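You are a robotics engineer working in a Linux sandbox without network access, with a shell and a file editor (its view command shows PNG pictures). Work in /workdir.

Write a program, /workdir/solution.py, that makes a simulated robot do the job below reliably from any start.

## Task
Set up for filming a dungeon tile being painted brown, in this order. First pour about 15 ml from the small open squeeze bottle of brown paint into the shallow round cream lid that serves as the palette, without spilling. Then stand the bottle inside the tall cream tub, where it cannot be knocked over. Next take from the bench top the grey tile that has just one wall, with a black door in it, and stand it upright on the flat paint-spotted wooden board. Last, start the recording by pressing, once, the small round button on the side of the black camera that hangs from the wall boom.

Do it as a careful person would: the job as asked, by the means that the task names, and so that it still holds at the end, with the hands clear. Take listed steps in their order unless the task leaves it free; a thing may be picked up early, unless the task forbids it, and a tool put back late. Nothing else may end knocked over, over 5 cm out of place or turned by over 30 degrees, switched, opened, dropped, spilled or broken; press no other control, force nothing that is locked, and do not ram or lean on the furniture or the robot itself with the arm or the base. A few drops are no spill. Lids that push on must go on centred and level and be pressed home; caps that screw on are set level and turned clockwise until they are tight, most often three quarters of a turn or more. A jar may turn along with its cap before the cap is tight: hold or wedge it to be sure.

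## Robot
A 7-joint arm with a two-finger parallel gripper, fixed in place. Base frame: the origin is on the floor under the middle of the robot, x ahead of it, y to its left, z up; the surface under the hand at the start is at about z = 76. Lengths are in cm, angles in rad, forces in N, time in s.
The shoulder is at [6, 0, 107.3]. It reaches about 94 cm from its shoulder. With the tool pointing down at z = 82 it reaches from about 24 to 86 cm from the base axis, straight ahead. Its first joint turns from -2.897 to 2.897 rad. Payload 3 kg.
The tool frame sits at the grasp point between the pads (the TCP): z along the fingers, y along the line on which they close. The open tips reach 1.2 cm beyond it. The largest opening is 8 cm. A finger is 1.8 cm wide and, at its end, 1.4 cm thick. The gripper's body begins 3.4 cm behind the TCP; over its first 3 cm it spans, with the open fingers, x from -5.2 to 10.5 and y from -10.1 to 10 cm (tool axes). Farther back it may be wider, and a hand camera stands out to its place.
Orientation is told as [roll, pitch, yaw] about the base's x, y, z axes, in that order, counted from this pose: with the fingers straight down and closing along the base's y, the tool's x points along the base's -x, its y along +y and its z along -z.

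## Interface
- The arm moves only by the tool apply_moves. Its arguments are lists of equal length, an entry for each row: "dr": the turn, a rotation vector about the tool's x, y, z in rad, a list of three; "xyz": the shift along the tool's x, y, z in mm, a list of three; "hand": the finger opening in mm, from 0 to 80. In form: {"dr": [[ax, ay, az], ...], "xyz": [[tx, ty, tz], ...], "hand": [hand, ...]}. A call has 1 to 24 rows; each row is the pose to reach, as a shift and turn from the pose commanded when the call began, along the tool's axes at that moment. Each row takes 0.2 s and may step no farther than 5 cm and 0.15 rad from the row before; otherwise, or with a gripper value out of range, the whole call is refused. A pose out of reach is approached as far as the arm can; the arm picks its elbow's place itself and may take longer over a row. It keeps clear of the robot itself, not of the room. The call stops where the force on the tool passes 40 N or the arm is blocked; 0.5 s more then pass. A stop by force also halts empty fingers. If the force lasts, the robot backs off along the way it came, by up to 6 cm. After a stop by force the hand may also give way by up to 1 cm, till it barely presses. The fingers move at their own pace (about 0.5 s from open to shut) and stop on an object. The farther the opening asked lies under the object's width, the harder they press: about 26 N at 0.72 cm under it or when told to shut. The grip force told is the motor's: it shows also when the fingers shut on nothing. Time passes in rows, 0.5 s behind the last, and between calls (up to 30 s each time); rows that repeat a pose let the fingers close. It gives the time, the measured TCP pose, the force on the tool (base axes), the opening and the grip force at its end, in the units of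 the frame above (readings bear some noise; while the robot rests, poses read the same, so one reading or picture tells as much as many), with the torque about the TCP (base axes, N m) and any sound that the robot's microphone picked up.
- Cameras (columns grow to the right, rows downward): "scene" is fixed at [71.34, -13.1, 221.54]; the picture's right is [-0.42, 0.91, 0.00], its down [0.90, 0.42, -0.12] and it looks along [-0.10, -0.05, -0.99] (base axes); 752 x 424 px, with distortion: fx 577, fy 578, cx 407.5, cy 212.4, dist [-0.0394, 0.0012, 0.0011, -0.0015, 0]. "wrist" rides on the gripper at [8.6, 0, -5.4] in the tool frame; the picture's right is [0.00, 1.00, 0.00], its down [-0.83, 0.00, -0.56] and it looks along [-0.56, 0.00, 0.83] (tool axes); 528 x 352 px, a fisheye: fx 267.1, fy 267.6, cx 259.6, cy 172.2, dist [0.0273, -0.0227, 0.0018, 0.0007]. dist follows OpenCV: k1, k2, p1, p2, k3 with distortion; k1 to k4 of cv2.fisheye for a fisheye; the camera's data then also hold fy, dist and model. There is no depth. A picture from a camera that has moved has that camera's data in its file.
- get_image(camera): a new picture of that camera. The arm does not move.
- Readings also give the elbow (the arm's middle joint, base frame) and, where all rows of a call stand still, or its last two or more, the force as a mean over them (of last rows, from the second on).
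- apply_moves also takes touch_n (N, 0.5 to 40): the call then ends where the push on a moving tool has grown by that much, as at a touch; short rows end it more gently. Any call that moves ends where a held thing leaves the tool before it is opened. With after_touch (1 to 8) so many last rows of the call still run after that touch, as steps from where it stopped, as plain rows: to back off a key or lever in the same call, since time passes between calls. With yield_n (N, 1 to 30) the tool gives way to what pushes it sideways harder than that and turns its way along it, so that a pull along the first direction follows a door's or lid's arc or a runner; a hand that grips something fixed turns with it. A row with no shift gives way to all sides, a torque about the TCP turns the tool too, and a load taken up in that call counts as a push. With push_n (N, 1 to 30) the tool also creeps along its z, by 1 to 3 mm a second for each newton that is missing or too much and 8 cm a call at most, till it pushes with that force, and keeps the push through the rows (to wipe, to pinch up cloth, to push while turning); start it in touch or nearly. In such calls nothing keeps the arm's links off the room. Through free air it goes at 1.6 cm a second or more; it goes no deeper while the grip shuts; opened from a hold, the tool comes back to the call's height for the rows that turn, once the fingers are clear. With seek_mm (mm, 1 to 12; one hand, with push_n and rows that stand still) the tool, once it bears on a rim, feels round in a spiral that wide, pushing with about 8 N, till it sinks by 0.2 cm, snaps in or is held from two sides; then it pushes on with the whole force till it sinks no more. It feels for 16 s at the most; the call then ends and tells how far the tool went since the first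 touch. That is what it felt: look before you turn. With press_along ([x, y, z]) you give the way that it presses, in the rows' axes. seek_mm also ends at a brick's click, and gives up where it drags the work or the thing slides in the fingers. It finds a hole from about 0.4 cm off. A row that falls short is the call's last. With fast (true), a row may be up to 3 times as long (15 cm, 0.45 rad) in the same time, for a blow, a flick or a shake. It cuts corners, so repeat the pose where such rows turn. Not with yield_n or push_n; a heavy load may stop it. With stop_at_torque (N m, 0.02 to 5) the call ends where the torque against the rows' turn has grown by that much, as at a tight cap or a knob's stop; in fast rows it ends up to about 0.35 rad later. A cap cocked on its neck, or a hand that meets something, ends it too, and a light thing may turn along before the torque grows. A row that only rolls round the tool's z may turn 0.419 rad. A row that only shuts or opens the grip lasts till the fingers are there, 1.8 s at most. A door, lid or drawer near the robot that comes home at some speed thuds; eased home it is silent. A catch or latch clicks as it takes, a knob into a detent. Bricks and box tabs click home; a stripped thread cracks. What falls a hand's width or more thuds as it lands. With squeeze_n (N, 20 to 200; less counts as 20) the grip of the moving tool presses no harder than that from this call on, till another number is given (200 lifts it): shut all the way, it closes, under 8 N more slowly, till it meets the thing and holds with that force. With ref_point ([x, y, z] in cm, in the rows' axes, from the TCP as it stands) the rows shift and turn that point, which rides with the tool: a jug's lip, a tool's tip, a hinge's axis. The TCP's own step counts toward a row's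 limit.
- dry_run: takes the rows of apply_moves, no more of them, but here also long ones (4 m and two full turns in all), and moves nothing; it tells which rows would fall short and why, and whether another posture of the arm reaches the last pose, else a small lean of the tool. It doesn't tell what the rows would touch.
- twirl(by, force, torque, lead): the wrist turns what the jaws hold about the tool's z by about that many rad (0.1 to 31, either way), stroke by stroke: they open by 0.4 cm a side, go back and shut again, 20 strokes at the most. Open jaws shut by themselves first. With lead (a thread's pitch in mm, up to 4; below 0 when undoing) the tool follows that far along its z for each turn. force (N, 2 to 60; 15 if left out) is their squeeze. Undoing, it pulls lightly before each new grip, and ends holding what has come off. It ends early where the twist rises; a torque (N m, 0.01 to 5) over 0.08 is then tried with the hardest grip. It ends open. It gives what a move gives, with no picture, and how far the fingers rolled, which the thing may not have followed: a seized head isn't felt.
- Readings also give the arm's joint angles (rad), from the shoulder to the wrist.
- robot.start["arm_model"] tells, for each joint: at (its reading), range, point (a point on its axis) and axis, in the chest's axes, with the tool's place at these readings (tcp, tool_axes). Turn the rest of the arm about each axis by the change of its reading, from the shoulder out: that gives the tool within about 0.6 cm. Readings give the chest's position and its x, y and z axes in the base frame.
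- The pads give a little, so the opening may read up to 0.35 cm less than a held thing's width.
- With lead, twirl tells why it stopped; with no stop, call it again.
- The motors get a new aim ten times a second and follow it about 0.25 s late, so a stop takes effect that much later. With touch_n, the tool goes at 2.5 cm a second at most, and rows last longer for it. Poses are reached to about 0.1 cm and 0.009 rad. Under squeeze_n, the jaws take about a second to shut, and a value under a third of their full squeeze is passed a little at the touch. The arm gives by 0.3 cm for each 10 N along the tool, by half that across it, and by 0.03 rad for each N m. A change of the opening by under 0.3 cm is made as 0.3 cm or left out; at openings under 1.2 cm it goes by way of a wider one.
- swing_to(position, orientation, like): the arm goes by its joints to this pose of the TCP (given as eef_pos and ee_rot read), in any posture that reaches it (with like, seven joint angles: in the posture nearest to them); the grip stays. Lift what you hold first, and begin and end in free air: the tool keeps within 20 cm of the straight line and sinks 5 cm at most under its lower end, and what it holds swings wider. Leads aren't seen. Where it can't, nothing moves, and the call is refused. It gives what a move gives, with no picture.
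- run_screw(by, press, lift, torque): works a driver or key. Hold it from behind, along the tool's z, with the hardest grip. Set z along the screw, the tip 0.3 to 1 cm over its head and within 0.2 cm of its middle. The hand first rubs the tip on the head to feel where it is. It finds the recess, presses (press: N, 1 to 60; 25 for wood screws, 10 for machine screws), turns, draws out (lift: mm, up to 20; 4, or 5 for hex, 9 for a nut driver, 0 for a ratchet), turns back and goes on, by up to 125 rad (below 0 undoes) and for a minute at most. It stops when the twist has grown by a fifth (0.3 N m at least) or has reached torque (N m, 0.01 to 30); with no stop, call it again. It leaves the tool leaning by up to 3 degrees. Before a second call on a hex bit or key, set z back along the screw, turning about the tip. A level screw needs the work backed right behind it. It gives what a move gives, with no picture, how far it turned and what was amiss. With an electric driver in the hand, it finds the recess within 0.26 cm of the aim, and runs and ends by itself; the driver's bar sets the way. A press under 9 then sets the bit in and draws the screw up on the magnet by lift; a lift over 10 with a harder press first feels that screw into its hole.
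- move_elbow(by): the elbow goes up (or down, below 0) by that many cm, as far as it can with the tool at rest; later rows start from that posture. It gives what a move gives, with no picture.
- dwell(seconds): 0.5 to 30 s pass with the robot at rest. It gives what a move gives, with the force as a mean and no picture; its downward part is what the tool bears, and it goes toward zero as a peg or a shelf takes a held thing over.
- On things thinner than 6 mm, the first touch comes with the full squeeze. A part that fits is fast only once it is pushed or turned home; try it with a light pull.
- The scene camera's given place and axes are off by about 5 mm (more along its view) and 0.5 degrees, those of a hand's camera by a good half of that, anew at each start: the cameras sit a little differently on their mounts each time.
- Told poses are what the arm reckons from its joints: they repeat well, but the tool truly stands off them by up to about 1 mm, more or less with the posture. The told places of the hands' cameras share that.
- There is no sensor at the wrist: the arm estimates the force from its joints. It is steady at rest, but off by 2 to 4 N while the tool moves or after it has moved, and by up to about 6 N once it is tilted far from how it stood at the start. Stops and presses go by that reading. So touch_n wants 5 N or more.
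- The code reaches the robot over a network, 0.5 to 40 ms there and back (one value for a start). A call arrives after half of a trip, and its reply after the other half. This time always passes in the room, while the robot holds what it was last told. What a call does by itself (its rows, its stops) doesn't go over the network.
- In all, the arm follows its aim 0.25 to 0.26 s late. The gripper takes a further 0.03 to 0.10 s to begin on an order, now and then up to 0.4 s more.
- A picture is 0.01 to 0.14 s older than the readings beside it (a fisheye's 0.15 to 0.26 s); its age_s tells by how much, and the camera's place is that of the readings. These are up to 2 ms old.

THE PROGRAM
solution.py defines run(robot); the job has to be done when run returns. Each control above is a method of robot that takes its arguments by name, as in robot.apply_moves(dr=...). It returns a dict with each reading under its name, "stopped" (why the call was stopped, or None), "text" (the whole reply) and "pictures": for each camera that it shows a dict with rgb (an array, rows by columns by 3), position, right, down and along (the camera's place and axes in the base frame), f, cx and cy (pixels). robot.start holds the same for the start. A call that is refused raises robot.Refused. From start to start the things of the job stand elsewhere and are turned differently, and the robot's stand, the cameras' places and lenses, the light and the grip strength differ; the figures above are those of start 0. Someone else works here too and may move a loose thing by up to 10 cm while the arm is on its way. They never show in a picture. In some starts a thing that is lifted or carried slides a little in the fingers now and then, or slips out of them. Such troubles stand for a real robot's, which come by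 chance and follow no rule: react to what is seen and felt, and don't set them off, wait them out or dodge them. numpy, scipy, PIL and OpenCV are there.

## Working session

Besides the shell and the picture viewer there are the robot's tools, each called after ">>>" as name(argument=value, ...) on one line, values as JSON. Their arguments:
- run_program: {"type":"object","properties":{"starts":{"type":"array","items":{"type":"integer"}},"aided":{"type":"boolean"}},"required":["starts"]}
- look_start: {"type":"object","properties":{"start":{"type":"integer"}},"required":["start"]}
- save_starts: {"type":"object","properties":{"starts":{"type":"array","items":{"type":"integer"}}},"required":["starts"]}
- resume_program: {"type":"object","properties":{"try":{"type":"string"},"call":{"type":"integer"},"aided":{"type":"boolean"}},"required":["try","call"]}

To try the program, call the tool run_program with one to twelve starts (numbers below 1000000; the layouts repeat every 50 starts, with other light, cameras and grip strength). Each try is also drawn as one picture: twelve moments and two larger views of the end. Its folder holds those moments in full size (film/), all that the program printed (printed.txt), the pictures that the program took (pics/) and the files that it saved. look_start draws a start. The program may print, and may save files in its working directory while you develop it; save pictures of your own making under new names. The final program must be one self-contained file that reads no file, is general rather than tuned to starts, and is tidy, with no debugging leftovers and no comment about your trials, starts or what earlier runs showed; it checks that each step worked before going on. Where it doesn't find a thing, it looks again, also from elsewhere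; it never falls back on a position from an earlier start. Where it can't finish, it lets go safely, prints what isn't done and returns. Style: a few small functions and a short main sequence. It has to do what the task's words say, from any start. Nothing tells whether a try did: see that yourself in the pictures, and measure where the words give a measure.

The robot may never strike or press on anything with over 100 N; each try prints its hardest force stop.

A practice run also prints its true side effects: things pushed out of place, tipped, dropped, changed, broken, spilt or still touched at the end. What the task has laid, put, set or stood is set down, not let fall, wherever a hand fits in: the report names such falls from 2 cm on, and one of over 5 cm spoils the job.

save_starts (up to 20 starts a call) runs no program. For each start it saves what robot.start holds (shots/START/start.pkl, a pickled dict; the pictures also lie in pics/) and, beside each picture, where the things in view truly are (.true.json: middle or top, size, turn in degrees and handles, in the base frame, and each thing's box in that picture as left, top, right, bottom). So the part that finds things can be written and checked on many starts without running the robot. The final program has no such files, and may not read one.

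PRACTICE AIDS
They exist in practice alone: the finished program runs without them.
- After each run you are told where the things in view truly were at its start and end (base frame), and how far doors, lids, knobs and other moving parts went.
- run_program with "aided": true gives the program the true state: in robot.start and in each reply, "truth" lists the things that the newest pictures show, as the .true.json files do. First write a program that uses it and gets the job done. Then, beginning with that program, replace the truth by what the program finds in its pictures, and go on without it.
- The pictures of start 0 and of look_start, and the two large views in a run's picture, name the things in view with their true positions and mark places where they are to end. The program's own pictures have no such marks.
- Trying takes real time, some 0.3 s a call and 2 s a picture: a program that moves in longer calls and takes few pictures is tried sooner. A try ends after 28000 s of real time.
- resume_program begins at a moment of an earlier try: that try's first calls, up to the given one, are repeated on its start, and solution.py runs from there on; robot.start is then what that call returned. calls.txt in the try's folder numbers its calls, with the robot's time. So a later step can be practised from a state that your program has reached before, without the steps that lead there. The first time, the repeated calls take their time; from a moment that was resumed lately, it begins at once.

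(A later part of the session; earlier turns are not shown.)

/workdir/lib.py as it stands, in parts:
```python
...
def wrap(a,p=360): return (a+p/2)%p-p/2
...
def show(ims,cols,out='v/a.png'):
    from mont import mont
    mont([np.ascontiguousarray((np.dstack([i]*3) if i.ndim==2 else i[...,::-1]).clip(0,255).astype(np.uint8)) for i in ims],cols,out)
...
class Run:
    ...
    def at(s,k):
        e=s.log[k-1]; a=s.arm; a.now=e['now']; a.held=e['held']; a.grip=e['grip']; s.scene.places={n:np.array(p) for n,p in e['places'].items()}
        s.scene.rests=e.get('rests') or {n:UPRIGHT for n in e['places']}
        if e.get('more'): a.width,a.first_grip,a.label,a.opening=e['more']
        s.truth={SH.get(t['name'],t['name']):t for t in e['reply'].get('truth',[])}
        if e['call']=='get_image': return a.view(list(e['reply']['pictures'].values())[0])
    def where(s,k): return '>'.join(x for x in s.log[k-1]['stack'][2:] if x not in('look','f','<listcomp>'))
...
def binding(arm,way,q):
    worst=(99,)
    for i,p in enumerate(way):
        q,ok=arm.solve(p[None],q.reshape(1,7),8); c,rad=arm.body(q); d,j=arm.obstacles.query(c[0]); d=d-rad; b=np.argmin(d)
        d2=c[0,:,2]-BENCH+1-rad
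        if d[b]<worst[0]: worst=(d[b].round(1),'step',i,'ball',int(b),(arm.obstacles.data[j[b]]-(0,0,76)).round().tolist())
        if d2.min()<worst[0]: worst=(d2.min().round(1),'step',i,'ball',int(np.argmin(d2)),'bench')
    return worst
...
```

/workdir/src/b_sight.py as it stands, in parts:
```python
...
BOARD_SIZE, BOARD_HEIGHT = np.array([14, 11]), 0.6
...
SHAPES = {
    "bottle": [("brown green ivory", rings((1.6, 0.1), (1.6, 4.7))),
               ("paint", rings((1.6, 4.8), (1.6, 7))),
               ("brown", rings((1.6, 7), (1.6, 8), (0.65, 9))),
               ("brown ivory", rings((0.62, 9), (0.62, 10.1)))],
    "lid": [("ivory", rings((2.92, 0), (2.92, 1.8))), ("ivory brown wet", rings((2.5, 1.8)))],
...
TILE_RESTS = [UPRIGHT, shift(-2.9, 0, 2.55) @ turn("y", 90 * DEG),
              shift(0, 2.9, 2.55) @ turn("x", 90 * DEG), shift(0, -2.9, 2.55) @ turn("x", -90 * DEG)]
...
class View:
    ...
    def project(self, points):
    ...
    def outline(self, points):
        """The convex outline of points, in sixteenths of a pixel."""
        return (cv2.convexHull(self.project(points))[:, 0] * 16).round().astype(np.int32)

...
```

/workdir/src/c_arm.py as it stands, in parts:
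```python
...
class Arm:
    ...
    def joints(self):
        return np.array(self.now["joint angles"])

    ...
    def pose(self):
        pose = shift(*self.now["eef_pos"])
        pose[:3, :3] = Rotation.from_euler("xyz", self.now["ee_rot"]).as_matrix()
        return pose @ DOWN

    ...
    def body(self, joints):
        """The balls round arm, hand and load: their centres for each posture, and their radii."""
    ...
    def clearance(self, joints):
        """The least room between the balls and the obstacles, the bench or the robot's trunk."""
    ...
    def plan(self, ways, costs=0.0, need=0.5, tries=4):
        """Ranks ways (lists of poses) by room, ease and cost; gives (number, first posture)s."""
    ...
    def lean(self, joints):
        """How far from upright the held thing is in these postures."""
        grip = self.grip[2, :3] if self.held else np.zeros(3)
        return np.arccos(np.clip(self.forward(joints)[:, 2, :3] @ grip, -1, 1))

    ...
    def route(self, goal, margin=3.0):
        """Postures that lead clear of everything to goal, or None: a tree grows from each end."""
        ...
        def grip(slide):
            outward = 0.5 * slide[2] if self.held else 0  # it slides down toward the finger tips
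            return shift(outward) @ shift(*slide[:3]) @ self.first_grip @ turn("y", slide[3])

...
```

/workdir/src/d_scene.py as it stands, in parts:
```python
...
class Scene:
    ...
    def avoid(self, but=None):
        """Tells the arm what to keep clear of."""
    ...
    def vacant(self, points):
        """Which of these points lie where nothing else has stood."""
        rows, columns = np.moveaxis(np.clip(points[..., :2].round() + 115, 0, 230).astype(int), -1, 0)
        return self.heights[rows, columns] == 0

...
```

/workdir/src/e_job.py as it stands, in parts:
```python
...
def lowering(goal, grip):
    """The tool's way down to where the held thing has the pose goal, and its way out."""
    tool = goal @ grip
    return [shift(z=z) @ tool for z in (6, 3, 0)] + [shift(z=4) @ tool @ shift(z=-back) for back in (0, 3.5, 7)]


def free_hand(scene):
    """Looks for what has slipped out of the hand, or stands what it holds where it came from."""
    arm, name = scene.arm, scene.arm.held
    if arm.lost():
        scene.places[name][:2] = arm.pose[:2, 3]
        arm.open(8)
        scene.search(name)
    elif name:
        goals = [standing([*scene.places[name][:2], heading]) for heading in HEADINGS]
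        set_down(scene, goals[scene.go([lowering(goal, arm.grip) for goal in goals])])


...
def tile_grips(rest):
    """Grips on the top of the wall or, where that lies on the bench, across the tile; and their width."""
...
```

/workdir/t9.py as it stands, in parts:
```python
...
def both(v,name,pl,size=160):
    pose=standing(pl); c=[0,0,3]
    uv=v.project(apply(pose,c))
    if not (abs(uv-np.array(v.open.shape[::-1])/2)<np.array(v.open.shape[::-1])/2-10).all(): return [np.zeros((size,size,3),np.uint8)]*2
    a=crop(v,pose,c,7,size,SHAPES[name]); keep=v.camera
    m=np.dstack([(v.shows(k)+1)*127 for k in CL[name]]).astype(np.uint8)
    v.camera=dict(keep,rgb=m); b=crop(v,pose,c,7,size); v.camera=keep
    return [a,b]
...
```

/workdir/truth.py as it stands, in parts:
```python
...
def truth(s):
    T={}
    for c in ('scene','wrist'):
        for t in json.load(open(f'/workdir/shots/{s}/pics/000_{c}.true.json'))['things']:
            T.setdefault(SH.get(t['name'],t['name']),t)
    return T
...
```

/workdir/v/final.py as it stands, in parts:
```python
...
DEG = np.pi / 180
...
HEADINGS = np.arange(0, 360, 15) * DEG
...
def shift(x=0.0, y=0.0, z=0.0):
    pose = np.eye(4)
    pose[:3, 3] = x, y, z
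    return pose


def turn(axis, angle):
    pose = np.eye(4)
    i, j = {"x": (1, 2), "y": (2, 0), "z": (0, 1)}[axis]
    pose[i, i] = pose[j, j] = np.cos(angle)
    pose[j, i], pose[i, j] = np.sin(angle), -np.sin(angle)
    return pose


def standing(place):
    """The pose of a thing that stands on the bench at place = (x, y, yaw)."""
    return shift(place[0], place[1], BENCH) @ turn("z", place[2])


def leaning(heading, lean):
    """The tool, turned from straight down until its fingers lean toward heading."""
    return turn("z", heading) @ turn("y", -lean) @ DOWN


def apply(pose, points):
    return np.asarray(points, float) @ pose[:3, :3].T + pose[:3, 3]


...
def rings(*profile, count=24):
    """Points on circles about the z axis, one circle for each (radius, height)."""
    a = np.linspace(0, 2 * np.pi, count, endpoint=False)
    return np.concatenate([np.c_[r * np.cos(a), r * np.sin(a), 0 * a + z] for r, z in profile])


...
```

>>> run_program(starts=[412,420,422,423,424,425,427,429,434,438], aided=true)

```text
start 412: the program ran to its end; ended at 320 s after 168 calls; force stops 0; side effects: none; picture: runs/060_start412/film.png
truly, at the start (base frame, cm): earth stone paint bottle middle [63.3, -6.6, 81.1], turned 60.0 degrees; palette lid middle [70.7, -34.6, 76.9], turned -130.0 degrees; cream mixing tub middle [91.9, 2.3, 80.0], turned -94.0 degrees; single doorway tile middle [61.6, 25.5, 78.9], turned -124.0 degrees; drying board middle [42.3, 7.2, 76.3], turned -173.0 degrees; overhead camera middle [54.6, -24.0, 102.7], turned to -35.0 degrees (shut -35.0, open 35.0); camera boom middle [82.1, -25.8, 142.0], turned to -12.0 degrees (shut -12.0, open 75.0)
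truly, at the end (base frame, cm): earth stone paint bottle middle [91.6, 2.2, 81.5], turned 60.0 degrees; palette lid middle [70.7, -34.6, 76.9], turned -130.0 degrees; cream mixing tub middle [91.9, 2.4, 80.0], turned -94.0 degrees; single doorway tile middle [42.2, 7.2, 79.5], turned -98.0 degrees; drying board middle [42.3, 7.2, 76.3], turned -173.0 degrees; overhead camera record key middle [56.3, -21.1, 103.5], slid to -0.0 (shut 0.0, open 0.2); overhead camera middle [54.6, -24.0, 102.7], turned to -34.9 degrees (shut -35.0, open 35.0)
truly, parts that move: overhead camera turns from -35 (shut) to 35 (open) degrees: -35 at the start, -35 to -34.9 on the way, -34.9 at the end; camera boom turns from -12 (shut) to 75 (open) degrees: -12 at the start, -12 to -12 on the way, -12 at the end; overhead camera record key slides from 0 (shut) to 2 (open) mm: -0 at the start, -0 to 1.4 on the way, -0 at the end; centre unit third drawer slides from 0 (shut) to 110 (open) mm: 0 at the start, 0 to 0 on the way, 0 at the end; centre unit fourth drawer slides from 0 (shut) to 110 (open) mm: 0 at the start, 0 to 0 on the way, 0 at the end; centre unit second drawer slides from 0 (shut) to 110 (open) mm: 0 at the start, 0 to 0 on the way, 0 at the end; centre unit fifth drawer slides from 0 (shut) to 110 (open) mm: 0 at the start, 0 to 0 on the way, 0 at the end; centre unit sixth drawer slides from 0 (shut) to 110 (open) mm: 0 at the start, 0 to 0 on the way, 0 at the end
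tight | (86.4/85) | ml 9.8/40 | ml 24.8/18 | ml 5.6/26/0.8 | (87.7/87) | ml 12.4/49 | REFUSED swing_to it found no way there; nothing moved | ml 12.6/60 | button [ 56.27 -21.06 103.5 ] yaw -74 q 0.83 | depth [-0.11  0.06  0.02] click | cpu 80

start 420: the program ran to its end; ended at 391 s after 211 calls; force stops 0; side effects: none; picture: runs/060_start420/film.png
truly, at the start (base frame, cm): earth stone paint bottle middle [65.2, 39.2, 81.1], turned -33.0 degrees; palette lid middle [44.3, 23.7, 76.9], turned -177.0 degrees; cream mixing tub middle [83.7, 27.0, 80.0], turned 173.0 degrees; single doorway tile middle [57.9, 24.1, 78.9], turned 141.0 degrees; drying board middle [34.4, 41.2, 76.3], turned 88.0 degrees; overhead camera record key middle [46.3, 8.9, 103.5], slid to -0.0 (shut 0.0, open 0.2); overhead camera middle [44.6, 6.0, 102.7], turned to -35.0 degrees (shut -35.0, open 35.0); camera boom middle [72.1, 4.2, 142.0], turned to -12.0 degrees (shut -12.0, open 75.0)
truly, at the end (base frame, cm): earth stone paint bottle middle [83.5, 27.1, 81.5], turned -108.0 degrees; palette lid middle [44.3, 23.7, 76.9], turned -177.0 degrees; cream mixing tub middle [83.7, 27.0, 80.0], turned 173.0 degrees; single doorway tile middle [34.3, 41.3, 79.5], turned -152.0 degrees; drying board middle [34.4, 41.2, 76.3], turned 88.0 degrees; overhead camera record key middle [46.3, 8.9, 103.5], slid to -0.0 (shut 0.0, open 0.2); overhead camera middle [44.6, 6.0, 102.7], turned to -35.0 degrees (shut -35.0, open 35.0)
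truly, parts that move: overhead camera record key slides from 0 (shut) to 2 (open) mm: -0 at the start, -0 to 1.4 on the way, -0 at the end; overhead camera turns from -35 (shut) to 35 (open) degrees: -35 at the start, -35 to -35 on the way, -35 at the end; camera boom turns from -12 (shut) to 75 (open) degrees: -12 at the start, -12 to -12 on the way, -12 at the end; centre unit fifth drawer slides from 0 (shut) to 110 (open) mm: 0 at the start, 0 to 0 on the way, 0 at the end; centre unit fourth drawer slides from 0 (shut) to 110 (open) mm: 0 at the start, 0 to 0 on the way, 0 at the end; centre unit first drawer slides from 0 (shut) to 110 (open) mm: -0 at the start, -0 to -0 on the way, -0 at the end; centre unit second drawer slides from 0 (shut) to 110 (open) mm: 0 at the start, 0 to 0 on the way, 0 at the end
Trying again, as the bottle slipped out of the fingers.
survey missed camera | STOP 36 take stopped in row 4: the held thing left the tool; the commanded pose is now t | found bottle [65.5 39.6 76. ] up [0. 0. 1.] | SLID bottle 74 [ 0.2  0.  -0.1 -2.2] | (86.6/85) | ml 24.4/24 | ml 8.6/64 | (88.0/86) | ml 4.8/56 | ml 9.1/58 | (88.8/87) | ml 6.6/52 | ml 9.7/64 | (90.5/88) | ml 24.0/39 | ml 14.8/60 | SLID bottle 164 [-0.2  0.   0.2 13.8] | follow [ 0.  -0.1  0.3 12.1] -0.54 | SLID bottle 166 [ 0.2 -0.  -0.2  1.6] | button [ 46.25   9.03 103.62] yaw -72 q 0.95 | depth [0.03 0.05 0.05] click | cpu 107

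start 422: the program ran to its end; ended at 364 s after 191 calls; force stops 0; side effects: none; picture: runs/060_start422/film.png
truly, at the start (base frame, cm): earth stone paint bottle middle [47.8, 42.0, 81.1], turned 128.0 degrees; palette lid middle [57.1, 17.1, 76.9], turned 48.0 degrees; cream mixing tub middle [68.8, 61.7, 80.0], turned -33.0 degrees; single doorway tile middle [24.4, 43.6, 78.9], turned 154.0 degrees; drying board middle [32.5, 20.9, 76.3], turned 120.0 degrees; overhead camera middle [55.6, 21.6, 102.7], turned to -35.0 degrees (shut -35.0, open 35.0); coiled steel cable middle [79.4, -22.4, 105.7]; spare toggle switch middle [89.3, -25.9, 109.3], turned to -20.0 degrees (shut -20.0, open 20.0); spare switch box middle [90.5, -27.6, 106.8], turned -45.0 degrees; used paper towel middle [59.1, 1.1, 76.4], its own corners [[62.9, 10.4, 76.9], [49.3, 0.5, 76.0], [55.4, -8.3, 76.4], [68.9, 1.6, 76.3]], 100% lying open; crumpled grey mailer bag middle [96.1, -17.3, 107.4], its own corners [[86.3, -15.3, 105.8], [95.5, -26.8, 106.2], [105.8, -18.9, 105.6], [96.4, -7.4, 106.2]], 70% lying open
truly, at the end (base frame, cm): earth stone paint bottle middle [69.4, 63.5, 81.5], turned 146.0 degrees; palette lid middle [57.1, 17.1, 76.9], turned 48.0 degrees; cream mixing tub middle [69.1, 62.3, 80.0], turned -32.0 degrees; single doorway tile middle [39.0, 28.7, 78.9], turned -178.0 degrees; drying board middle [32.5, 20.9, 76.3], turned 120.0 degrees; overhead camera record key middle [54.7, 24.9, 103.5], slid to -0.0 (shut 0.0, open 0.2); overhead camera middle [55.6, 21.6, 102.7], turned to -35.0 degrees (shut -35.0, open 35.0)
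truly, parts that move: overhead camera turns from -35 (shut) to 35 (open) degrees: -35 at the start, -35 to -35 on the way, -35 at the end; spare toggle switch turns from -20 (shut) to 20 (open) degrees: -20 at the start, -20 to -20 on the way, -20 at the end; overhead camera record key slides from 0 (shut) to 2 (open) mm: -0 at the start, -0 to -0 on the way, -0 at the end; tripod camera shutter key slides from 0 (shut) to 2 (open) mm: -0 at the start, -0 to -0 on the way, -0 at the end; tripod camera record key slides from 0 (shut) to 2 (open) mm: -0 at the start, -0 to -0 on the way, -0 at the end; centre unit first drawer slides from 0 (shut) to 110 (open) mm: -0 at the start, -0 to -0 on the way, -0 at the end; centre unit second drawer slides from 0 (shut) to 110 (open) mm: 0 at the start, 0 to 0 on the way, 0 at the end
Trying again, as the tile slipped out of the fingers.
Trying again, as no clear way for the arm.
Trying again, as no clear way for the arm.
Stopped, as no clear way for the arm. Not done: stand the tile on the board; start the recording
tight | REFUSED swing_to it found no way there; nothing moved | tight | (87.0/86) | ml 8.6/49/0.8 | ml 6.1/53 | ml 3.6/58 | (89.4/89) | ml 17.7/66 | SLID bottle 116 [ 0.3 -0.   0.2  8.7] | follow [0.  0.  0.5 7.3] -0.37 | SLID bottle 118 [-0.1  0.  -0.4  0.8] | follow [ 0.   0.1  0.7 -9.2] -0.27 | MOVED cream mixing tub [68.8 61.7 80. ]->[69.1 62.3 80. ] tilt 0 call 126 | STOP 137 travel the held thing left the tool; the commanded pose is now the measured one | found tile [25.  37.8 78.6] up [-1.  0.  0.] | MOVED earth stone paint bottle [69.1 62.6 81.6]->[69.4 63.5 81.5] tilt 0 call 165 | tight | tight | tight | tight | tight | tight | tight | tight | tight | tight | tight | tight | tight | tight | tight | tight |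 STOP 182 let_go stopped in row 10: the force on the tool changed by as much as was asked; t | cpu 106

start 423: the program ran to its end; ended at 86 s after 38 calls; force stops 0; side effects: none; picture: runs/060_start423/film.png
truly, at the start (base frame, cm): earth stone paint bottle middle [79.5, 26.5, 81.1], turned -171.0 degrees; palette lid middle [71.6, -5.8, 76.9], turned 4.0 degrees; cream mixing tub middle [61.3, 33.0, 80.0], turned -48.0 degrees; single doorway tile middle [76.9, 16.4, 78.9], turned -100.0 degrees; drying board middle [64.0, 11.1, 76.3], turned -34.0 degrees
truly, at the end (base frame, cm): earth stone paint bottle middle [79.5, 26.5, 81.1], turned -171.0 degrees; palette lid middle [71.6, -5.8, 76.9], turned 4.0 degrees; cream mixing tub middle [61.3, 33.0, 80.0], turned -48.0 degrees; single doorway tile middle [76.9, 16.4, 78.9], turned -100.0 degrees; drying board middle [64.0, 11.1, 76.3], turned -34.0 degrees; overhead camera record key middle [83.0, 10.8, 103.5], slid to -0.0 (shut 0.0, open 0.2)
truly, parts that move: overhead camera record key slides from 0 (shut) to 2 (open) mm: -0 at the start, -0 to -0 on the way, -0 at the end
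Stopped, as the camera isn't to be found. Not done: find the things; pour the paint; stand the bottle in the tub; stand the tile on the board; start the recording
survey missed tile | survey missed camera | survey missed camera | cpu 53

start 424: the program ran to its end; ended at 290 s after 164 calls; force stops 0; side effects: doorway tile tipped; picture: runs/060_start424/film.png
truly, at the start (base frame, cm): earth stone paint bottle middle [31.9, 56.2, 81.1], turned -120.0 degrees; palette lid middle [56.5, 41.5, 76.9], turned 133.0 degrees; cream mixing tub middle [73.0, 57.1, 80.0], turned 151.0 degrees; single doorway tile middle [51.6, 61.1, 78.9], turned -68.0 degrees; drying board middle [21.5, 42.9, 76.3], turned 13.0 degrees; overhead camera middle [55.6, 21.6, 102.7], turned to -35.0 degrees (shut -35.0, open 35.0)
truly, at the end (base frame, cm): earth stone paint bottle middle [74.6, 58.6, 81.5], turned 154.0 degrees; palette lid middle [56.5, 41.5, 76.9], turned 133.0 degrees; cream mixing tub middle [73.7, 57.8, 80.0], turned 146.0 degrees; single doorway tile middle [22.2, 42.9, 79.1], turned -78.0 degrees; drying board middle [21.5, 42.8, 76.3], turned 13.0 degrees; overhead camera record key middle [54.7, 24.9, 103.5], slid to -0.0 (shut 0.0, open 0.2); overhead camera middle [55.6, 21.6, 102.7], turned to -34.8 degrees (shut -35.0, open 35.0)
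truly, parts that move: overhead camera turns from -35 (shut) to 35 (open) degrees: -35 at the start, -35 to -34.8 on the way, -34.8 at the end; overhead camera record key slides from 0 (shut) to 2 (open) mm: -0 at the start, -0 to 1.5 on the way, -0 at the end; centre unit first drawer slides from 0 (shut) to 110 (open) mm: -0 at the start, -0 to -0 on the way, -0 at the end; centre unit second drawer slides from 0 (shut) to 110 (open) mm: 0 at the start, 0 to 0 on the way, 0 at the end
Trying again, as no clear way for the arm.
follow [0.  0.2 0.2 2.8] -0.38 | (86.9/87) | follow [0.  0.2 0.2 7.1] -0.35 | ml 1.5/42 | ml 9.5/59 | follow [0.  0.1 0.2 8.9] -0.45 | (88.1/87) | ml 6.9/45 | ml 11.4/44 | follow [ 0.  -0.   0.3 14.2] -0.45 | ml 13.0/65 | follow [ 0.  -0.1  0.4 -2.4] -0.26 | MOVED cream mixing tub [73.  57.1 80. ]->[73.7 57.8 80. ] tilt 0 call 95 | MOVED single doorway tile [51.6 61.1 78.9]->[53.9 54.5 78.9] tilt 0 call 102 | lost tile [ 0.5  -2.55  0.07] 0.16 | found tile [57.3 55.9 78.6] up [-1.  0.  0.] | tight | MOVED earth stone paint bottle [74.  57.7 81.6]->[74.6 58.6 81.5] tilt 0 call 125 | tight | tight | tight | dim tile [ 0.14 -0.16  0.  ] 0.39 | button [ 54.75  24.99 103.62] yaw -29 q 0.96 | depth [-0.05 -0.07  0.05] click | cpu 70

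start 425: the program ran to its end; ended at 368 s after 178 calls; force stops 0; side effects: none; picture: runs/060_start425/film.png
truly, at the start (base frame, cm): earth stone paint bottle middle [18.3, 69.9, 81.1], turned 106.0 degrees; palette lid middle [50.1, 44.3, 76.9], turned -28.0 degrees; cream mixing tub middle [30.7, 85.1, 80.0], turned 131.0 degrees; single doorway tile middle [23.4, 42.1, 78.9], turned 28.0 degrees; drying board middle [42.0, 58.0, 76.3], turned 88.0 degrees; overhead camera middle [49.0, 49.6, 102.7], turned to -35.0 degrees (shut -35.0, open 35.0)
truly, at the end (base frame, cm): earth stone paint bottle middle [30.6, 84.9, 81.5], turned 34.0 degrees; palette lid middle [50.1, 44.3, 76.9], turned -29.0 degrees; cream mixing tub middle [30.7, 85.1, 80.0], turned 131.0 degrees; single doorway tile middle [37.6, 46.9, 78.9], turned -70.0 degrees; drying board middle [42.0, 58.0, 76.3], turned 88.0 degrees; overhead camera record key middle [46.1, 51.3, 103.5], slid to -0.0 (shut 0.0, open 0.2)
truly, parts that move: overhead camera turns from -35 (shut) to 35 (open) degrees: -35 at the start, -35 to -35 on the way, -35 at the end; centre unit first drawer slides from 0 (shut) to 110 (open) mm: -0 at the start, -0 to -0 on the way, -0 at the end; overhead camera record key slides from 0 (shut) to 2 (open) mm: -0 at the start, -0 to -0 on the way, -0 at the end
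Trying again, as the tile slipped out of the fingers.
Trying again, as no clear way for the arm.
Trying again, as no clear way for the arm.
Stopped, as no clear way for the arm. Not done: stand the tile on the board; start the recording
survey missed tile | (87.0/86) | ml 9.6/68 | (87.9/86) | ml 10.1/60 | (89.5/88) | ml 15.7/54 | ml 16.7/61 | SLID bottle 104 [0.1 0.  0.  2.8] | follow [ 0.  -0.2  0.2  4.2] -0.75 | SLID bottle 106 [ 0.  -0.  -0.1 -0.1] | STOP 126 travel the held thing left the tool; the commanded pose is now the measured one | found tile [29.7 58.3 78.6] up [-1.  0.  0.] | tight | tight | tight | tight | tight | tight | tight | tight | tight | tight | tight | tight | tight | tight | tight | tight | STOP 172 let_go stopped in row 8: the force on the tool changed by as much as was asked; th | cpu 120

start 427: the program ran to its end; ended at 559 s after 290 calls; force stops 0; side effects: doorway tile tipped; doorway tile was dropped, not set down; single doorway tile was let fall 6 cm into its place; picture: runs/060_start427/film.png
truly, at the start (base frame, cm): earth stone paint bottle middle [41.2, 78.4, 81.1], turned -116.0 degrees; palette lid middle [56.5, 43.6, 76.9], turned 168.0 degrees; cream mixing tub middle [30.5, 80.5, 80.0], turned -136.0 degrees; single doorway tile middle [5.4, 75.9, 78.9], turned 19.0 degrees; drying board middle [26.1, 54.0, 76.3], turned 137.0 degrees; coiled steel cable middle [58.2, -1.2, 105.7]; spare toggle switch middle [68.1, -4.7, 109.3], turned to -20.0 degrees (shut -20.0, open 20.0); crumpled grey mailer bag middle [74.9, 3.9, 107.4], its own corners [[65.0, 5.9, 105.8], [74.3, -5.6, 106.2], [84.6, 2.3, 105.6], [75.2, 13.8, 106.2]], 70% lying open; overhead camera middle [34.4, 42.9, 102.7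], turned to -35.0 degrees (shut -35.0, open 35.0); spare switch box middle [69.3, -6.4, 106.8], turned -45.0 degrees; castle grey paint bottle cap middle [59.4, 31.8, 87.5], turned -105.0 degrees; long narrow carton middle [75.1, -11.9, 112.1], turned -45.0 degrees; tripod camera shutter key middle [71.2, 26.4, 89.1], slid to -0.0 (shut 0.0, open 0.2)
truly, at the end (base frame, cm): earth stone paint bottle middle [30.8, 80.4, 81.5], turned -3.0 degrees; palette lid middle [56.5, 43.6, 76.9], turned 168.0 degrees; cream mixing tub middle [30.5, 80.5, 80.0], turned -136.0 degrees; single doorway tile middle [14.7, 62.0, 78.5], turned 170.0 degrees; drying board middle [26.1, 53.9, 76.3], turned 137.0 degrees; overhead camera middle [34.4, 42.9, 102.7], turned to -35.0 degrees (shut -35.0, open 35.0)
truly, parts that move: spare toggle switch turns from -20 (shut) to 20 (open) degrees: -20 at the start, -20 to -20 on the way, -20 at the end; overhead camera turns from -35 (shut) to 35 (open) degrees: -35 at the start, -35 to -35 on the way, -35 at the end; tripod camera shutter key slides from 0 (shut) to 2 (open) mm: -0 at the start, -0 to -0 on the way, -0 at the end; camera boom turns from -12 (shut) to 75 (open) degrees: -12 at the start, -12 to -12 on the way, -12 at the end; tripod camera record key slides from 0 (shut) to 2 (open) mm: -0 at the start, -0 to -0 on the way, -0 at the end; overhead camera record key slides from 0 (shut) to 2 (open) mm: -0 at the start, -0 to -0 on the way, -0 at the end
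Trying again, as the tile slipped out of the fingers.
Trying again, as the tile slipped out of the fingers.
Trying again, as the tile isn't to be found.
Stopped, as no clear way for the arm. Not done: stand the tile on the board; start the recording
survey missed camera | tight | follow [0.  0.  0.  7.2] -0.56 | SLID bottle 49 [ 0.1  0.  -0.1 -0.1] | (86.6/86) | ml 8.5/46 | SLID bottle 78 [-0.3 -0.   0.1 -7.5] | follow [ 0.  -0.   0.2 14.8] -0.70 | ml 7.4/58 | tight | SLID bottle 82 [-0.   0.  -0.1 -0.5] | SLID bottle 86 [-0.   0.  -0.  -3.6] | follow [ 0.   0.2  0.3 19.3] -0.41 | SLID bottle 91 [ 0.1  0.1 -0.2 -0.6] | (88.2/87) | SLID bottle 103 [ -0.4  -0.   -0.  -10.4] | follow [ 0.   0.2  0.4 29.3] -0.40 | ml 22.8/32 | SLID bottle 108 [ 0.1  0.1 -0.4  0. ] | ml 7.7/33 | ml 11.3/52 | regrip | dim bottle [0.07 0.1  0.  ] 0.41 | (89.0/88) | ml 13.5/49 | ml 24.5/23/0.9 | ml 15.0/37 | SLID bottle 190 [-0.1 -0.   0.   8.7] | follow [0.  0.1 0.2 8.7] -0.48 | SLID bottle 192 [ 0.1 -0.1 -0.3  0.8] | STOP 212 travel the held thing left the tool; the commanded pose is now the measured one | found tile [26.6 56.5 79.2] up [-1.  0.  0.] | tight | STOP 241 travel the held thing left the tool; the commanded pose is now the measured one | tight | tight | tight | tight | cpu 181

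start 429: the program ran to its end; ended at 248 s after 129 calls; force stops 0; side effects: none; picture: runs/060_start429/film.png
truly, at the start (base frame, cm): earth stone paint bottle middle [69.5, -22.5, 81.1], turned 143.0 degrees; palette lid middle [64.1, -46.3, 76.9], turned 4.0 degrees; cream mixing tub middle [80.0, -28.5, 80.0], turned -112.0 degrees; single doorway tile middle [52.8, -37.3, 78.9], turned -41.0 degrees; drying board middle [47.6, -21.9, 76.3], turned 162.0 degrees; overhead camera middle [59.6, -49.0, 102.7], turned to -35.0 degrees (shut -35.0, open 35.0)
truly, at the end (base frame, cm): earth stone paint bottle middle [79.5, -29.6, 81.5], turned 117.0 degrees; palette lid middle [64.1, -46.3, 76.9], turned 4.0 degrees; cream mixing tub middle [80.0, -28.5, 80.0], turned -112.0 degrees; single doorway tile middle [47.5, -22.0, 79.5], turned -48.0 degrees; drying board middle [47.6, -21.9, 76.3], turned 162.0 degrees; overhead camera middle [59.6, -49.0, 102.7], turned to -34.7 degrees (shut -35.0, open 35.0)
truly, parts that move: overhead camera turns from -35 (shut) to 35 (open) degrees: -35 at the start, -35 to -34.7 on the way, -34.7 at the end; overhead camera record key slides from 0 (shut) to 2 (open) mm: -0 at the start, -0 to 1.4 on the way, -0 at the end
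(86.8/86) | ml 9.4/70 | (87.9/87) | ml 10.3/64 | (89.2/89) | ml 17.2/64 | button [ 61.46 -45.71 103.2 ] yaw -71 q 0.93 | depth [ 0.1   0.07 -0.03] click | cpu 58

start 434: the program ran to its end; ended at 281 s after 150 calls; force stops 0; side effects: none; picture: runs/060_start434/film.png
truly, at the start (base frame, cm): earth stone paint bottle middle [25.8, 42.1, 81.1], turned 85.0 degrees; palette lid middle [57.9, 45.3, 76.9], turned -19.0 degrees; cream mixing tub middle [31.4, 86.9, 80.0], turned 46.0 degrees; single doorway tile middle [5.8, 75.2, 78.9], turned 28.0 degrees; drying board middle [7.8, 50.2, 76.3], turned 165.0 degrees; overhead camera middle [34.4, 42.9, 102.7], turned to -35.0 degrees (shut -35.0, open 35.0)
truly, at the end (base frame, cm): earth stone paint bottle middle [31.0, 86.1, 81.5], turned -142.0 degrees; palette lid middle [57.9, 45.3, 76.9], turned -19.0 degrees; cream mixing tub middle [31.4, 86.9, 80.0], turned 46.0 degrees; single doorway tile middle [7.7, 50.0, 79.5], turned 15.0 degrees; drying board middle [7.8, 50.2, 76.3], turned 165.0 degrees; overhead camera middle [34.4, 42.9, 102.7], turned to -35.0 degrees (shut -35.0, open 35.0)
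truly, parts that move: overhead camera turns from -35 (shut) to 35 (open) degrees: -35 at the start, -35 to -35 on the way, -35 at the end; spare toggle switch turns from -20 (shut) to 20 (open) degrees: -20 at the start, -20 to -20 on the way, -20 at the end; camera boom turns from -12 (shut) to 75 (open) degrees: -12 at the start, -12 to -12 on the way, -12 at the end; near unit first drawer slides from 0 (shut) to 110 (open) mm: 0 at the start, 0 to 0 on the way, 0 at the end; overhead camera record key slides from 0 (shut) to 2 (open) mm: -0 at the start, -0 to 1.3 on the way, -0 at the end
tight | (86.8/86) | ml 9.4/59 | (88.2/88) | ml 15.6/49 | SLID bottle 90 [ 0.1  0.   0.1 -3.3] | follow [ 0.  -0.1  0.1  3.5] -0.62 | ml 15.0/61 | SLID bottle 99 [0.1 0.1 0.2 5.9] | follow [ 0.  -0.1  0.2  9.7] -0.57 | impassable tub -99.0 | SLID bottle 102 [ 0.1  0.1 -0.1 -0.2] | button [ 33.26  46.08 103.68] yaw -27 q 0.96 | depth [0.14 0.02 0.08] click | cpu 75

start 438: the program ran to its end; ended at 334 s after 178 calls; force stops 0; side effects: none; picture: runs/060_start438/film.png
truly, at the start (base frame, cm): earth stone paint bottle middle [62.1, 40.5, 81.1], turned -167.0 degrees; palette lid middle [74.5, 24.5, 76.9], turned -64.0 degrees; cream mixing tub middle [68.2, 56.5, 80.0], turned -93.0 degrees; single doorway tile middle [49.3, 33.3, 78.9], turned 158.0 degrees; drying board middle [45.5, 18.2, 76.3], turned -11.0 degrees; overhead camera middle [76.8, 7.5, 102.7], turned to -35.0 degrees (shut -35.0, open 35.0)
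truly, at the end (base frame, cm): earth stone paint bottle middle [68.0, 56.4, 81.5], turned 100.0 degrees; palette lid middle [74.5, 24.5, 76.9], turned -64.0 degrees; cream mixing tub middle [68.2, 56.5, 80.0], turned -93.0 degrees; single doorway tile middle [45.4, 18.3, 79.5], turned 154.0 degrees; drying board middle [45.5, 18.2, 76.3], turned -11.0 degrees; overhead camera middle [76.8, 7.5, 102.7], turned to -34.9 degrees (shut -35.0, open 35.0)
truly, parts that move: overhead camera turns from -35 (shut) to 35 (open) degrees: -35 at the start, -35 to -34.9 on the way, -34.9 at the end; overhead camera record key slides from 0 (shut) to 2 (open) mm: -0 at the start, -0 to 1.4 on the way, -0 at the end
(86.9/85) | ml 2.7/36 | ml 8.3/63 | (88.2/86) | SLID bottle 72 [ 0.3  0.1 -0.2 -2.9] | ml 0.3/51/0.6 | ml 8.9/50 | ml 9.7/64 | (88.9/86) | ml 0.1/25/0.6 | ml 9.5/62 | (90.5/88) | ml 14.5/58 | SLID bottle 131 [ 0.1 -0.  -0.3  6.7] | follow [ 0.  -0.1  0.3  5.5] -0.46 | SLID bottle 133 [ 0.3 -0.  -0.4  2.6] | button [ 75.82  10.78 103.42] yaw -27 q 0.93 | depth [-0.01 -0.02  0.01] click | cpu 74
```

```bash
cd /workdir && export OMP_NUM_THREADS=1 OPENBLAS_NUM_THREADS=1 && python3 - <<'E'
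from lib import *
note=brief=lambda *a:None
for f in ('060_start422','060_start425'):
    r=Run(f)
    k=[k for k in range(1,len(r.log)+1) if r.where(k).endswith('move_tile>take>move') and r.log[k-1]['held']][-1]
    r.at(k); a=r.arm; sc=r.scene; grip=a.grip
    print(f,k,'grip z',grip[:3,2].round(2),'x',grip[:3,0].round(2),'pose z',a.pose[2,3].round(1),'joints',a.joints.round(2))
    goal=lambda h:sc.pose('board')@turn('z',h)@shift(z=BOARD_HEIGHT)
    ways=[[shift(z=9)@goal(h)@grip]+lowering(goal(h),grip) for h in HEADINGS]
    sc.avoid('board'); rk=a.plan(ways,0,0.5); print(len(rk),np.sort(a.last_plan[1])[::-1][:8].round(1)); sc.avoid()
    print('clear here',a.clearance(a.joints[None]),'lean',a.lean(a.joints)/DEG)
    for n,q in rk[:4]: print(n,q.round(2),a.clearance(q[None]),a.route(q) is not None)
    c,rad=a.body(a.joints[None]); d=a.obstacles.query(c[0])[0]-rad; print(np.argmin(d),d.min(),(c[0,:,2]-rad-76).min())
    print([(j,r.where(j)[-30:]) for j in range(k,min(k+14,len(r.log)))])
E
```

```text
060_start422 170 grip z [ 0.87  0.   -0.5 ] x [-0.5   0.   -0.87] pose z 83.8 joints [ 1.25  0.09 -0.19  2.68 -2.13  0.21 -0.66]
0 [-1.4 -1.4 -1.4 -1.4 -1.9 -2.9 -2.9 -4.1]
clear here [4.5] lean [89.56021157]
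31 9.378720413639112 5.0184663240462015
[(170, 'a>>attempt>move_tile>take>move'), (171, 'ook_round>gaze>go>travel>swing'), (172, 'ook_round>gaze>go>travel>swing'), (173, 'ook_round>gaze>go>travel>swing'), (174, 'ook_round>gaze>go>travel>swing'), (175, 'look_round>gaze>go>travel>wait'), (176, '>move_tile>reach>go>look_round'), (177, 'ook_round>gaze>go>travel>swing'), (178, 'ook_round>gaze>go>travel>swing'), (179, 'look_round>gaze>go>travel>wait'), (180, '>move_tile>reach>go>look_round'), (181, 'withdraw>let_go>move'), (182, 'withdraw>let_go>move'), (183, 'withdraw>let_go>open>move')]
060_start425 162 grip z [ 0.87  0.   -0.5 ] x [-0.5   0.   -0.87] pose z 83.8 joints [ 1.36  0.9  -0.07  1.28 -0.24  1.41 -0.52]
0 [-1.1 -1.4 -1.6 -2.1 -2.1 -2.1 -2.1 -4. ]
clear here [4.5] lean [89.88876253]
38 6.588056221463731 5.163706054320031
[(162, 'a>>attempt>move_tile>take>move'), (163, 'ook_round>gaze>go>travel>swing'), (164, 'ook_round>gaze>go>travel>swing'), (165, 'ook_round>gaze>go>travel>swing'), (166, 'look_round>gaze>go>travel>wait'), (167, '>move_tile>reach>go>look_round'), (168, 'ook_round>gaze>go>travel>swing'), (169, 'look_round>gaze>go>travel>wait'), (170, '>move_tile>reach>go>look_round'), (171, 'withdraw>let_go>move'), (172, 'withdraw>let_go>move'), (173, 'withdraw>let_go>open>move'), (174, 'withdraw>let_go>move'), (175, 'withdraw>travel>swing')]
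```

```bash
cd /workdir && export OMP_NUM_THREADS=1 OPENBLAS_NUM_THREADS=1 && cat > t90.py <<'E'
from lib import *
note=brief=lambda *a:None
for f in ('060_start422','060_start425','060_start427','054_start22'):
    r=Run(f)
    k=[k for k in range(1,len(r.log)+1) if r.where(k).endswith('move_tile>take>open>move') and r.log[k-1]['rests']['tile'][2,2]<0.5][0]
    r.at(k); a=r.arm; sc=r.scene
    grips,w=tile_grips(sc.rests['tile']); P=sc.pose('tile')
    print(f,k,'tile',P[:3,3].round(1),'approach heading rel',wrap(np.degrees(np.arctan2(-P[1,2],-P[0,2])-np.arctan2(P[1,3],P[0,3]))).round())
    goal=lambda h:sc.pose('board')@turn('z',h)@shift(z=BOARD_HEIGHT)
    for g in grips:
        sc.avoid('board'); rk=a.plan([[shift(z=9)@goal(h)@g]+lowering(goal(h),g) for h in HEADINGS],0,0); pl=a.last_plan[1].max()
        sc.avoid('tile'); t=P@g; way=[t@shift(z=-b) for b in (11,8,5,2.5,0)]+[shift(z=u)@t for u in(3,6)]
        a.last_plan=[0,np.array([-999])]; pk=a.plan([way],0,-5,tries=12)
        print('  lean',round(np.degrees(np.arccos(-g[2,2]))),'cam at place','up' if g[2,0]>0 else 'down','place',len(rk),pl.round(1),'pick',a.last_plan[1].max().round(1),binding(a,way,pk[0][1]) if pk else '')
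E
python3 t90.py
```

```text
060_start422 159 tile [25.  37.8 78.6] approach heading rel -16.0
  lean 30 cam at place up place 56 3.0 pick -99.0 
  lean 30 cam at place down place 25 3.0 pick -999 
  lean 38 cam at place up place 47 3.0 pick -99.0 
  lean 38 cam at place down place 18 2.8 pick -999 
  lean 45 cam at place up place 45 3.0 pick -99.0 
  lean 45 cam at place down place 23 1.4 pick -99.0 
  lean 52 cam at place up place 39 3.0 pick -6.8 
  lean 52 cam at place down place 0 -2.2 pick 2.6 (np.float64(1.6), 'step', 4, 'ball', 29, 'bench')
  lean 60 cam at place up place 39 3.0 pick -5.6 
  lean 60 cam at place down place 0 -1.4 pick 2.6 (np.float64(1.6), 'step', 4, 'ball', 29, 'bench')
060_start425 152 tile [29.7 58.3 78.6] approach heading rel -132.0
  lean 30 cam at place up place 11 2.1 pick -999 
  lean 30 cam at place down place 8 1.5 pick -999 
  lean 38 cam at place up place 14 2.2 pick -999 
  lean 38 cam at place down place 9 2.6 pick -999 
  lean 45 cam at place up place 24 2.3 pick -999 
  lean 45 cam at place down place 7 1.4 pick -999 
  lean 52 cam at place up place 22 2.4 pick -999 
  lean 52 cam at place down place 0 -2.2 pick -999 
  lean 60 cam at place up place 22 1.8 pick -999 
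  lean 60 cam at place down place 0 -1.3 pick 1.9 (np.float64(1.6), 'step', 4, 'ball', 29, 'bench')
060_start427 230 tile [26.6 56.5 79.2] approach heading rel -142.0
  lean 30 cam at place up place 28 0.7 pick -999 
  lean 30 cam at place down place 12 1.4 pick -999 
  lean 38 cam at place up place 20 0.5 pick -999 
  lean 38 cam at place down place 9 1.0 pick -999 
  lean 45 cam at place up place 18 0.4 pick -999 
  lean 45 cam at place down place 3 0.6 pick -999 
  lean 52 cam at place up place 4 0.3 pick -999 
  lean 52 cam at place down place 0 -1.2 pick -999 
  lean 60 cam at place up place 4 0.3 pick 0.3 (np.float64(0.3), 'step', 4, 'ball', 25, [25.0, 74.0, 3.0])
  lean 60 cam at place down place 0 -1.2 pick 0.8 (np.float64(0.8), 'step', 4, 'ball', 31, [21.0, 59.0, 0.0])
054_start22 190 tile [29.5 34.  78.6] approach heading rel 52.0
  lean 30 cam at place up place 55 3.0 pick -99.0 
  lean 30 cam at place down place 28 3.0 pick -99.0 
  lean 38 cam at place up place 42 3.0 pick -1.6 (np.float64(-3.8), 'step', 2, 'ball', 3, [25.0, -23.0, 40.0])
  lean 38 cam at place down place 21 2.8 pick -0.3 (np.float64(-0.3), 'step', 4, 'ball', 24, [32.0, 23.0, 0.0])
  lean 45 cam at place up place 34 3.0 pick -99.0 
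  lean 45 cam at place down place 22 1.4 pick 0.5 (np.float64(0.5), 'step', 4, 'ball', 24, [32.0, 23.0, 0.0])
  lean 52 cam at place up place 43 3.0 pick -99.0 
  lean 52 cam at place down place 0 -1.7 pick 0.9 (np.float64(0.9), 'step', 4, 'ball', 31, [34.0, 29.0, 0.0])
  lean 60 cam at place up place 32 3.0 pick 0.0 (np.float64(0.0), 'step', 4, 'ball', 25, [32.0, 19.0, 0.0])
  lean 60 cam at place down place 0 -1.6 pick 0.9 (np.float64(0.9), 'step', 4, 'ball', 31, [34.0, 29.0, 0.0])
```

```bash
cd /workdir && export OMP_NUM_THREADS=1 OPENBLAS_NUM_THREADS=1 && cat > t91.py <<'E'
from lib import *
note=brief=lambda *a:None
rng=np.random.default_rng(1); Z=float(sys.argv[1]); tot=[]
LE=(38,45,52,60,68,76,82)
for f in sorted(glob.glob('runs/056*')+glob.glob('runs/059*')+glob.glob('runs/060*'))[int(sys.argv[2])::2]:
    r=Run(f[5:]); ks=[k for k in range(1,len(r.log)+1) if r.where(k).endswith('move_tile>take>open>move')]
    if not ks: continue
    r.at(ks[0]); a=r.arm; sc=r.scene; p0=sc.places['tile'].copy(); b=sc.places['board']
    grips=[shift(0.7,0,Z)@leaning(0,l*DEG)@turn('z',s) for l in LE for s in (np.pi,0)]
    goal=lambda h:sc.pose('board')@turn('z',h)@shift(z=BOARD_HEIGHT)
    sc.avoid('board'); PL=np.array([len(a.plan([[shift(z=9)@goal(h)@g]+lowering(goal(h),g) for h in HEADINGS],0,0.3)) for g in grips])
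    sc.rests['tile']=TILE_RESTS[1]; res=[]
    for i in range(12):
        for _ in range(50):
            p=p0+(b-p0)*rng.uniform(0,0.7)+rng.normal(size=3)*3; p[2]=rng.uniform(0,6.3)
            if sc.vacant(apply(standing(p),rings((3,0),(1,0)))).all(): break
        sc.places['tile']=p; sc.avoid('tile'); P=sc.pose('tile')
        ways=[[P@g@shift(z=-k) for k in (11,8,5,2.5,0)]+[shift(z=u)@P@g for u in(3,6)] for g in grips]
        ok=np.zeros(len(grips),bool); ok[[n for n,_ in a.plan(ways,0,0.0,tries=12)]]=True
        res.append(ok)
    res=np.array(res); both=res&(PL>1); tot.append(both)
    print(f[5:],'place',PL.tolist(),'ok',both.any(1).sum(),'pickable',res.any(1).sum(),flush=True)
T=np.concatenate(tot); print(T.mean(0).round(2),T.any(1).mean(),T[:,:8].any(1).mean(),T[:,:10].any(1).mean(),T[:,:12].any(1).mean())
E
(python3 t91.py 4.7 0 > o1.txt &  python3 t91.py 4.7 1 > o2.txt; wait); cat o1.txt o2.txt
```

```text
056_start400 place [58, 37, 62, 26, 63, 0, 52, 0, 51, 0, 44, 0, 0, 0] ok 12 pickable 12
056_start402 place [49, 16, 47, 13, 28, 0, 26, 0, 23, 0, 17, 0, 0, 0] ok 12 pickable 12
056_start404 place [48, 45, 45, 40, 44, 0, 33, 0, 41, 0, 29, 0, 0, 0] ok 6 pickable 7
056_start406 place [79, 43, 63, 29, 57, 0, 43, 0, 45, 0, 37, 0, 0, 0] ok 11 pickable 12
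056_start408 place [58, 24, 48, 17, 43, 0, 46, 0, 46, 0, 35, 0, 0, 0] ok 12 pickable 12
059_start410 place [60, 33, 49, 28, 60, 0, 55, 0, 42, 0, 40, 0, 0, 0] ok 11 pickable 12
059_start412 place [64, 41, 61, 36, 60, 0, 48, 0, 53, 0, 48, 0, 0, 0] ok 12 pickable 12
059_start414 place [74, 31, 66, 30, 64, 0, 63, 0, 53, 0, 56, 0, 0, 0] ok 12 pickable 12
059_start416 place [22, 21, 25, 11, 16, 0, 12, 0, 11, 0, 11, 0, 0, 0] ok 6 pickable 6
059_start418 place [66, 48, 62, 36, 61, 0, 53, 0, 56, 0, 50, 0, 0, 0] ok 12 pickable 12
060_start412 place [63, 37, 70, 33, 63, 0, 56, 0, 53, 0, 54, 0, 0, 0] ok 12 pickable 12
060_start422 place [48, 24, 42, 23, 41, 0, 40, 0, 41, 0, 33, 0, 0, 0] ok 12 pickable 12
060_start424 place [72, 30, 71, 25, 68, 0, 68, 0, 63, 0, 69, 0, 0, 0] ok 11 pickable 11
060_start427 place [42, 13, 40, 15, 34, 0, 26, 0, 23, 0, 18, 0, 0, 0] ok 10 pickable 11
060_start434 place [83, 32, 63, 25, 68, 0, 58, 0, 41, 0, 37, 0, 0, 0] ok 11 pickable 12
[0.   0.53 0.   0.68 0.   0.   0.73 0.   0.81 0.   0.85 0.   0.   0.  ] 0.9 0.8166666666666667 0.8611111111111112 0.9
056_start401 place [38, 31, 45, 26, 40, 0, 46, 0, 37, 0, 31, 0, 0, 0] ok 12 pickable 12
056_start403 place [72, 42, 68, 36, 59, 0, 61, 0, 57, 0, 46, 0, 0, 0] ok 11 pickable 12
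056_start405 place [50, 25, 52, 18, 51, 0, 44, 0, 45, 0, 44, 0, 0, 0] ok 12 pickable 12
056_start407 place [69, 53, 61, 28, 58, 0, 58, 0, 47, 0, 30, 0, 0, 0] ok 12 pickable 12
056_start409 place [77, 35, 72, 34, 75, 0, 66, 0, 67, 0, 70, 0, 0, 0] ok 12 pickable 12
059_start411 place [46, 31, 36, 16, 31, 0, 22, 0, 19, 0, 17, 0, 0, 0] ok 10 pickable 12
059_start413 place [65, 37, 58, 29, 56, 0, 59, 0, 50, 0, 31, 0, 0, 0] ok 12 pickable 12
059_start415 place [75, 37, 68, 25, 58, 0, 46, 0, 28, 0, 28, 0, 0, 0] ok 12 pickable 12
059_start417 place [69, 38, 57, 26, 52, 0, 48, 0, 35, 0, 37, 0, 0, 0] ok 12 pickable 12
059_start419 place [46, 24, 41, 18, 45, 0, 43, 0, 35, 0, 43, 0, 0, 0] ok 12 pickable 12
060_start420 place [77, 33, 70, 31, 73, 0, 68, 0, 63, 0, 56, 0, 0, 0] ok 8 pickable 8
060_start425 place [13, 12, 22, 11, 20, 0, 16, 0, 19, 0, 17, 0, 0, 0] ok 11 pickable 11
060_start429 place [78, 32, 71, 27, 60, 0, 58, 0, 57, 0, 43, 0, 0, 0] ok 12 pickable 12
060_start438 place [73, 41, 71, 32, 63, 0, 65, 0, 37, 0, 28, 0, 0, 0] ok 12 pickable 12
[0.   0.52 0.   0.68 0.   0.   0.74 0.   0.86 0.   0.9  0.   0.   0.  ] 0.9523809523809523 0.8273809523809523 0.8869047619047619 0.9523809523809523
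```

```bash
cd /workdir && export OMP_NUM_THREADS=1 OPENBLAS_NUM_THREADS=1 && cat > t92.py <<'E'
from lib import *
note=brief=lambda *a:None
ims=[]
for f,sel in eval(sys.argv[1]):
    r=Run(f); ks=[k for k in r.pics if 'move_tile' in r.where(k) or 'free_hand' in r.where(k) and k>sel[0]]; ks=[k for k in ks if sel[0]<=k<=sel[1]]
    for k in ks:
        v=r.at(k); t=r.truth.get('tile'); 
        if t is None: continue
        c=np.array(t['centre']); u=v.project(c); s=v.camera['f']/np.linalg.norm(c-v.eye); n=int(16*s)
        im=cv2.resize((cv2.getRectSubPix(v.camera['rgb'],(n,n),(float(u[0]),float(u[1])))*1.5).clip(0,255).astype(np.uint8),(220,220),interpolation=cv2.INTER_CUBIC)
        e=r.log[min(k,len(r.log)-1)]
        for _,p in SHAPES['tile']:
            o=(v.outline(apply(standing(e['places']['tile'])@e['rests']['tile'],p))/16-u)*220/n+110
            cv2.polylines(im,[o.round().astype(np.int32)],True,(255,0,255),1)
        cv2.putText(im,f"{k} {r.where(k)[-14:]} t{t.get('tilt')}",(3,12),0,0.42,(255,255,0)); ims.append(im)
show(ims,7)
E
python3 t92.py "[('060_start424',(95,200)),('060_start427',(241,275))]"
```

```text
(no output)
```

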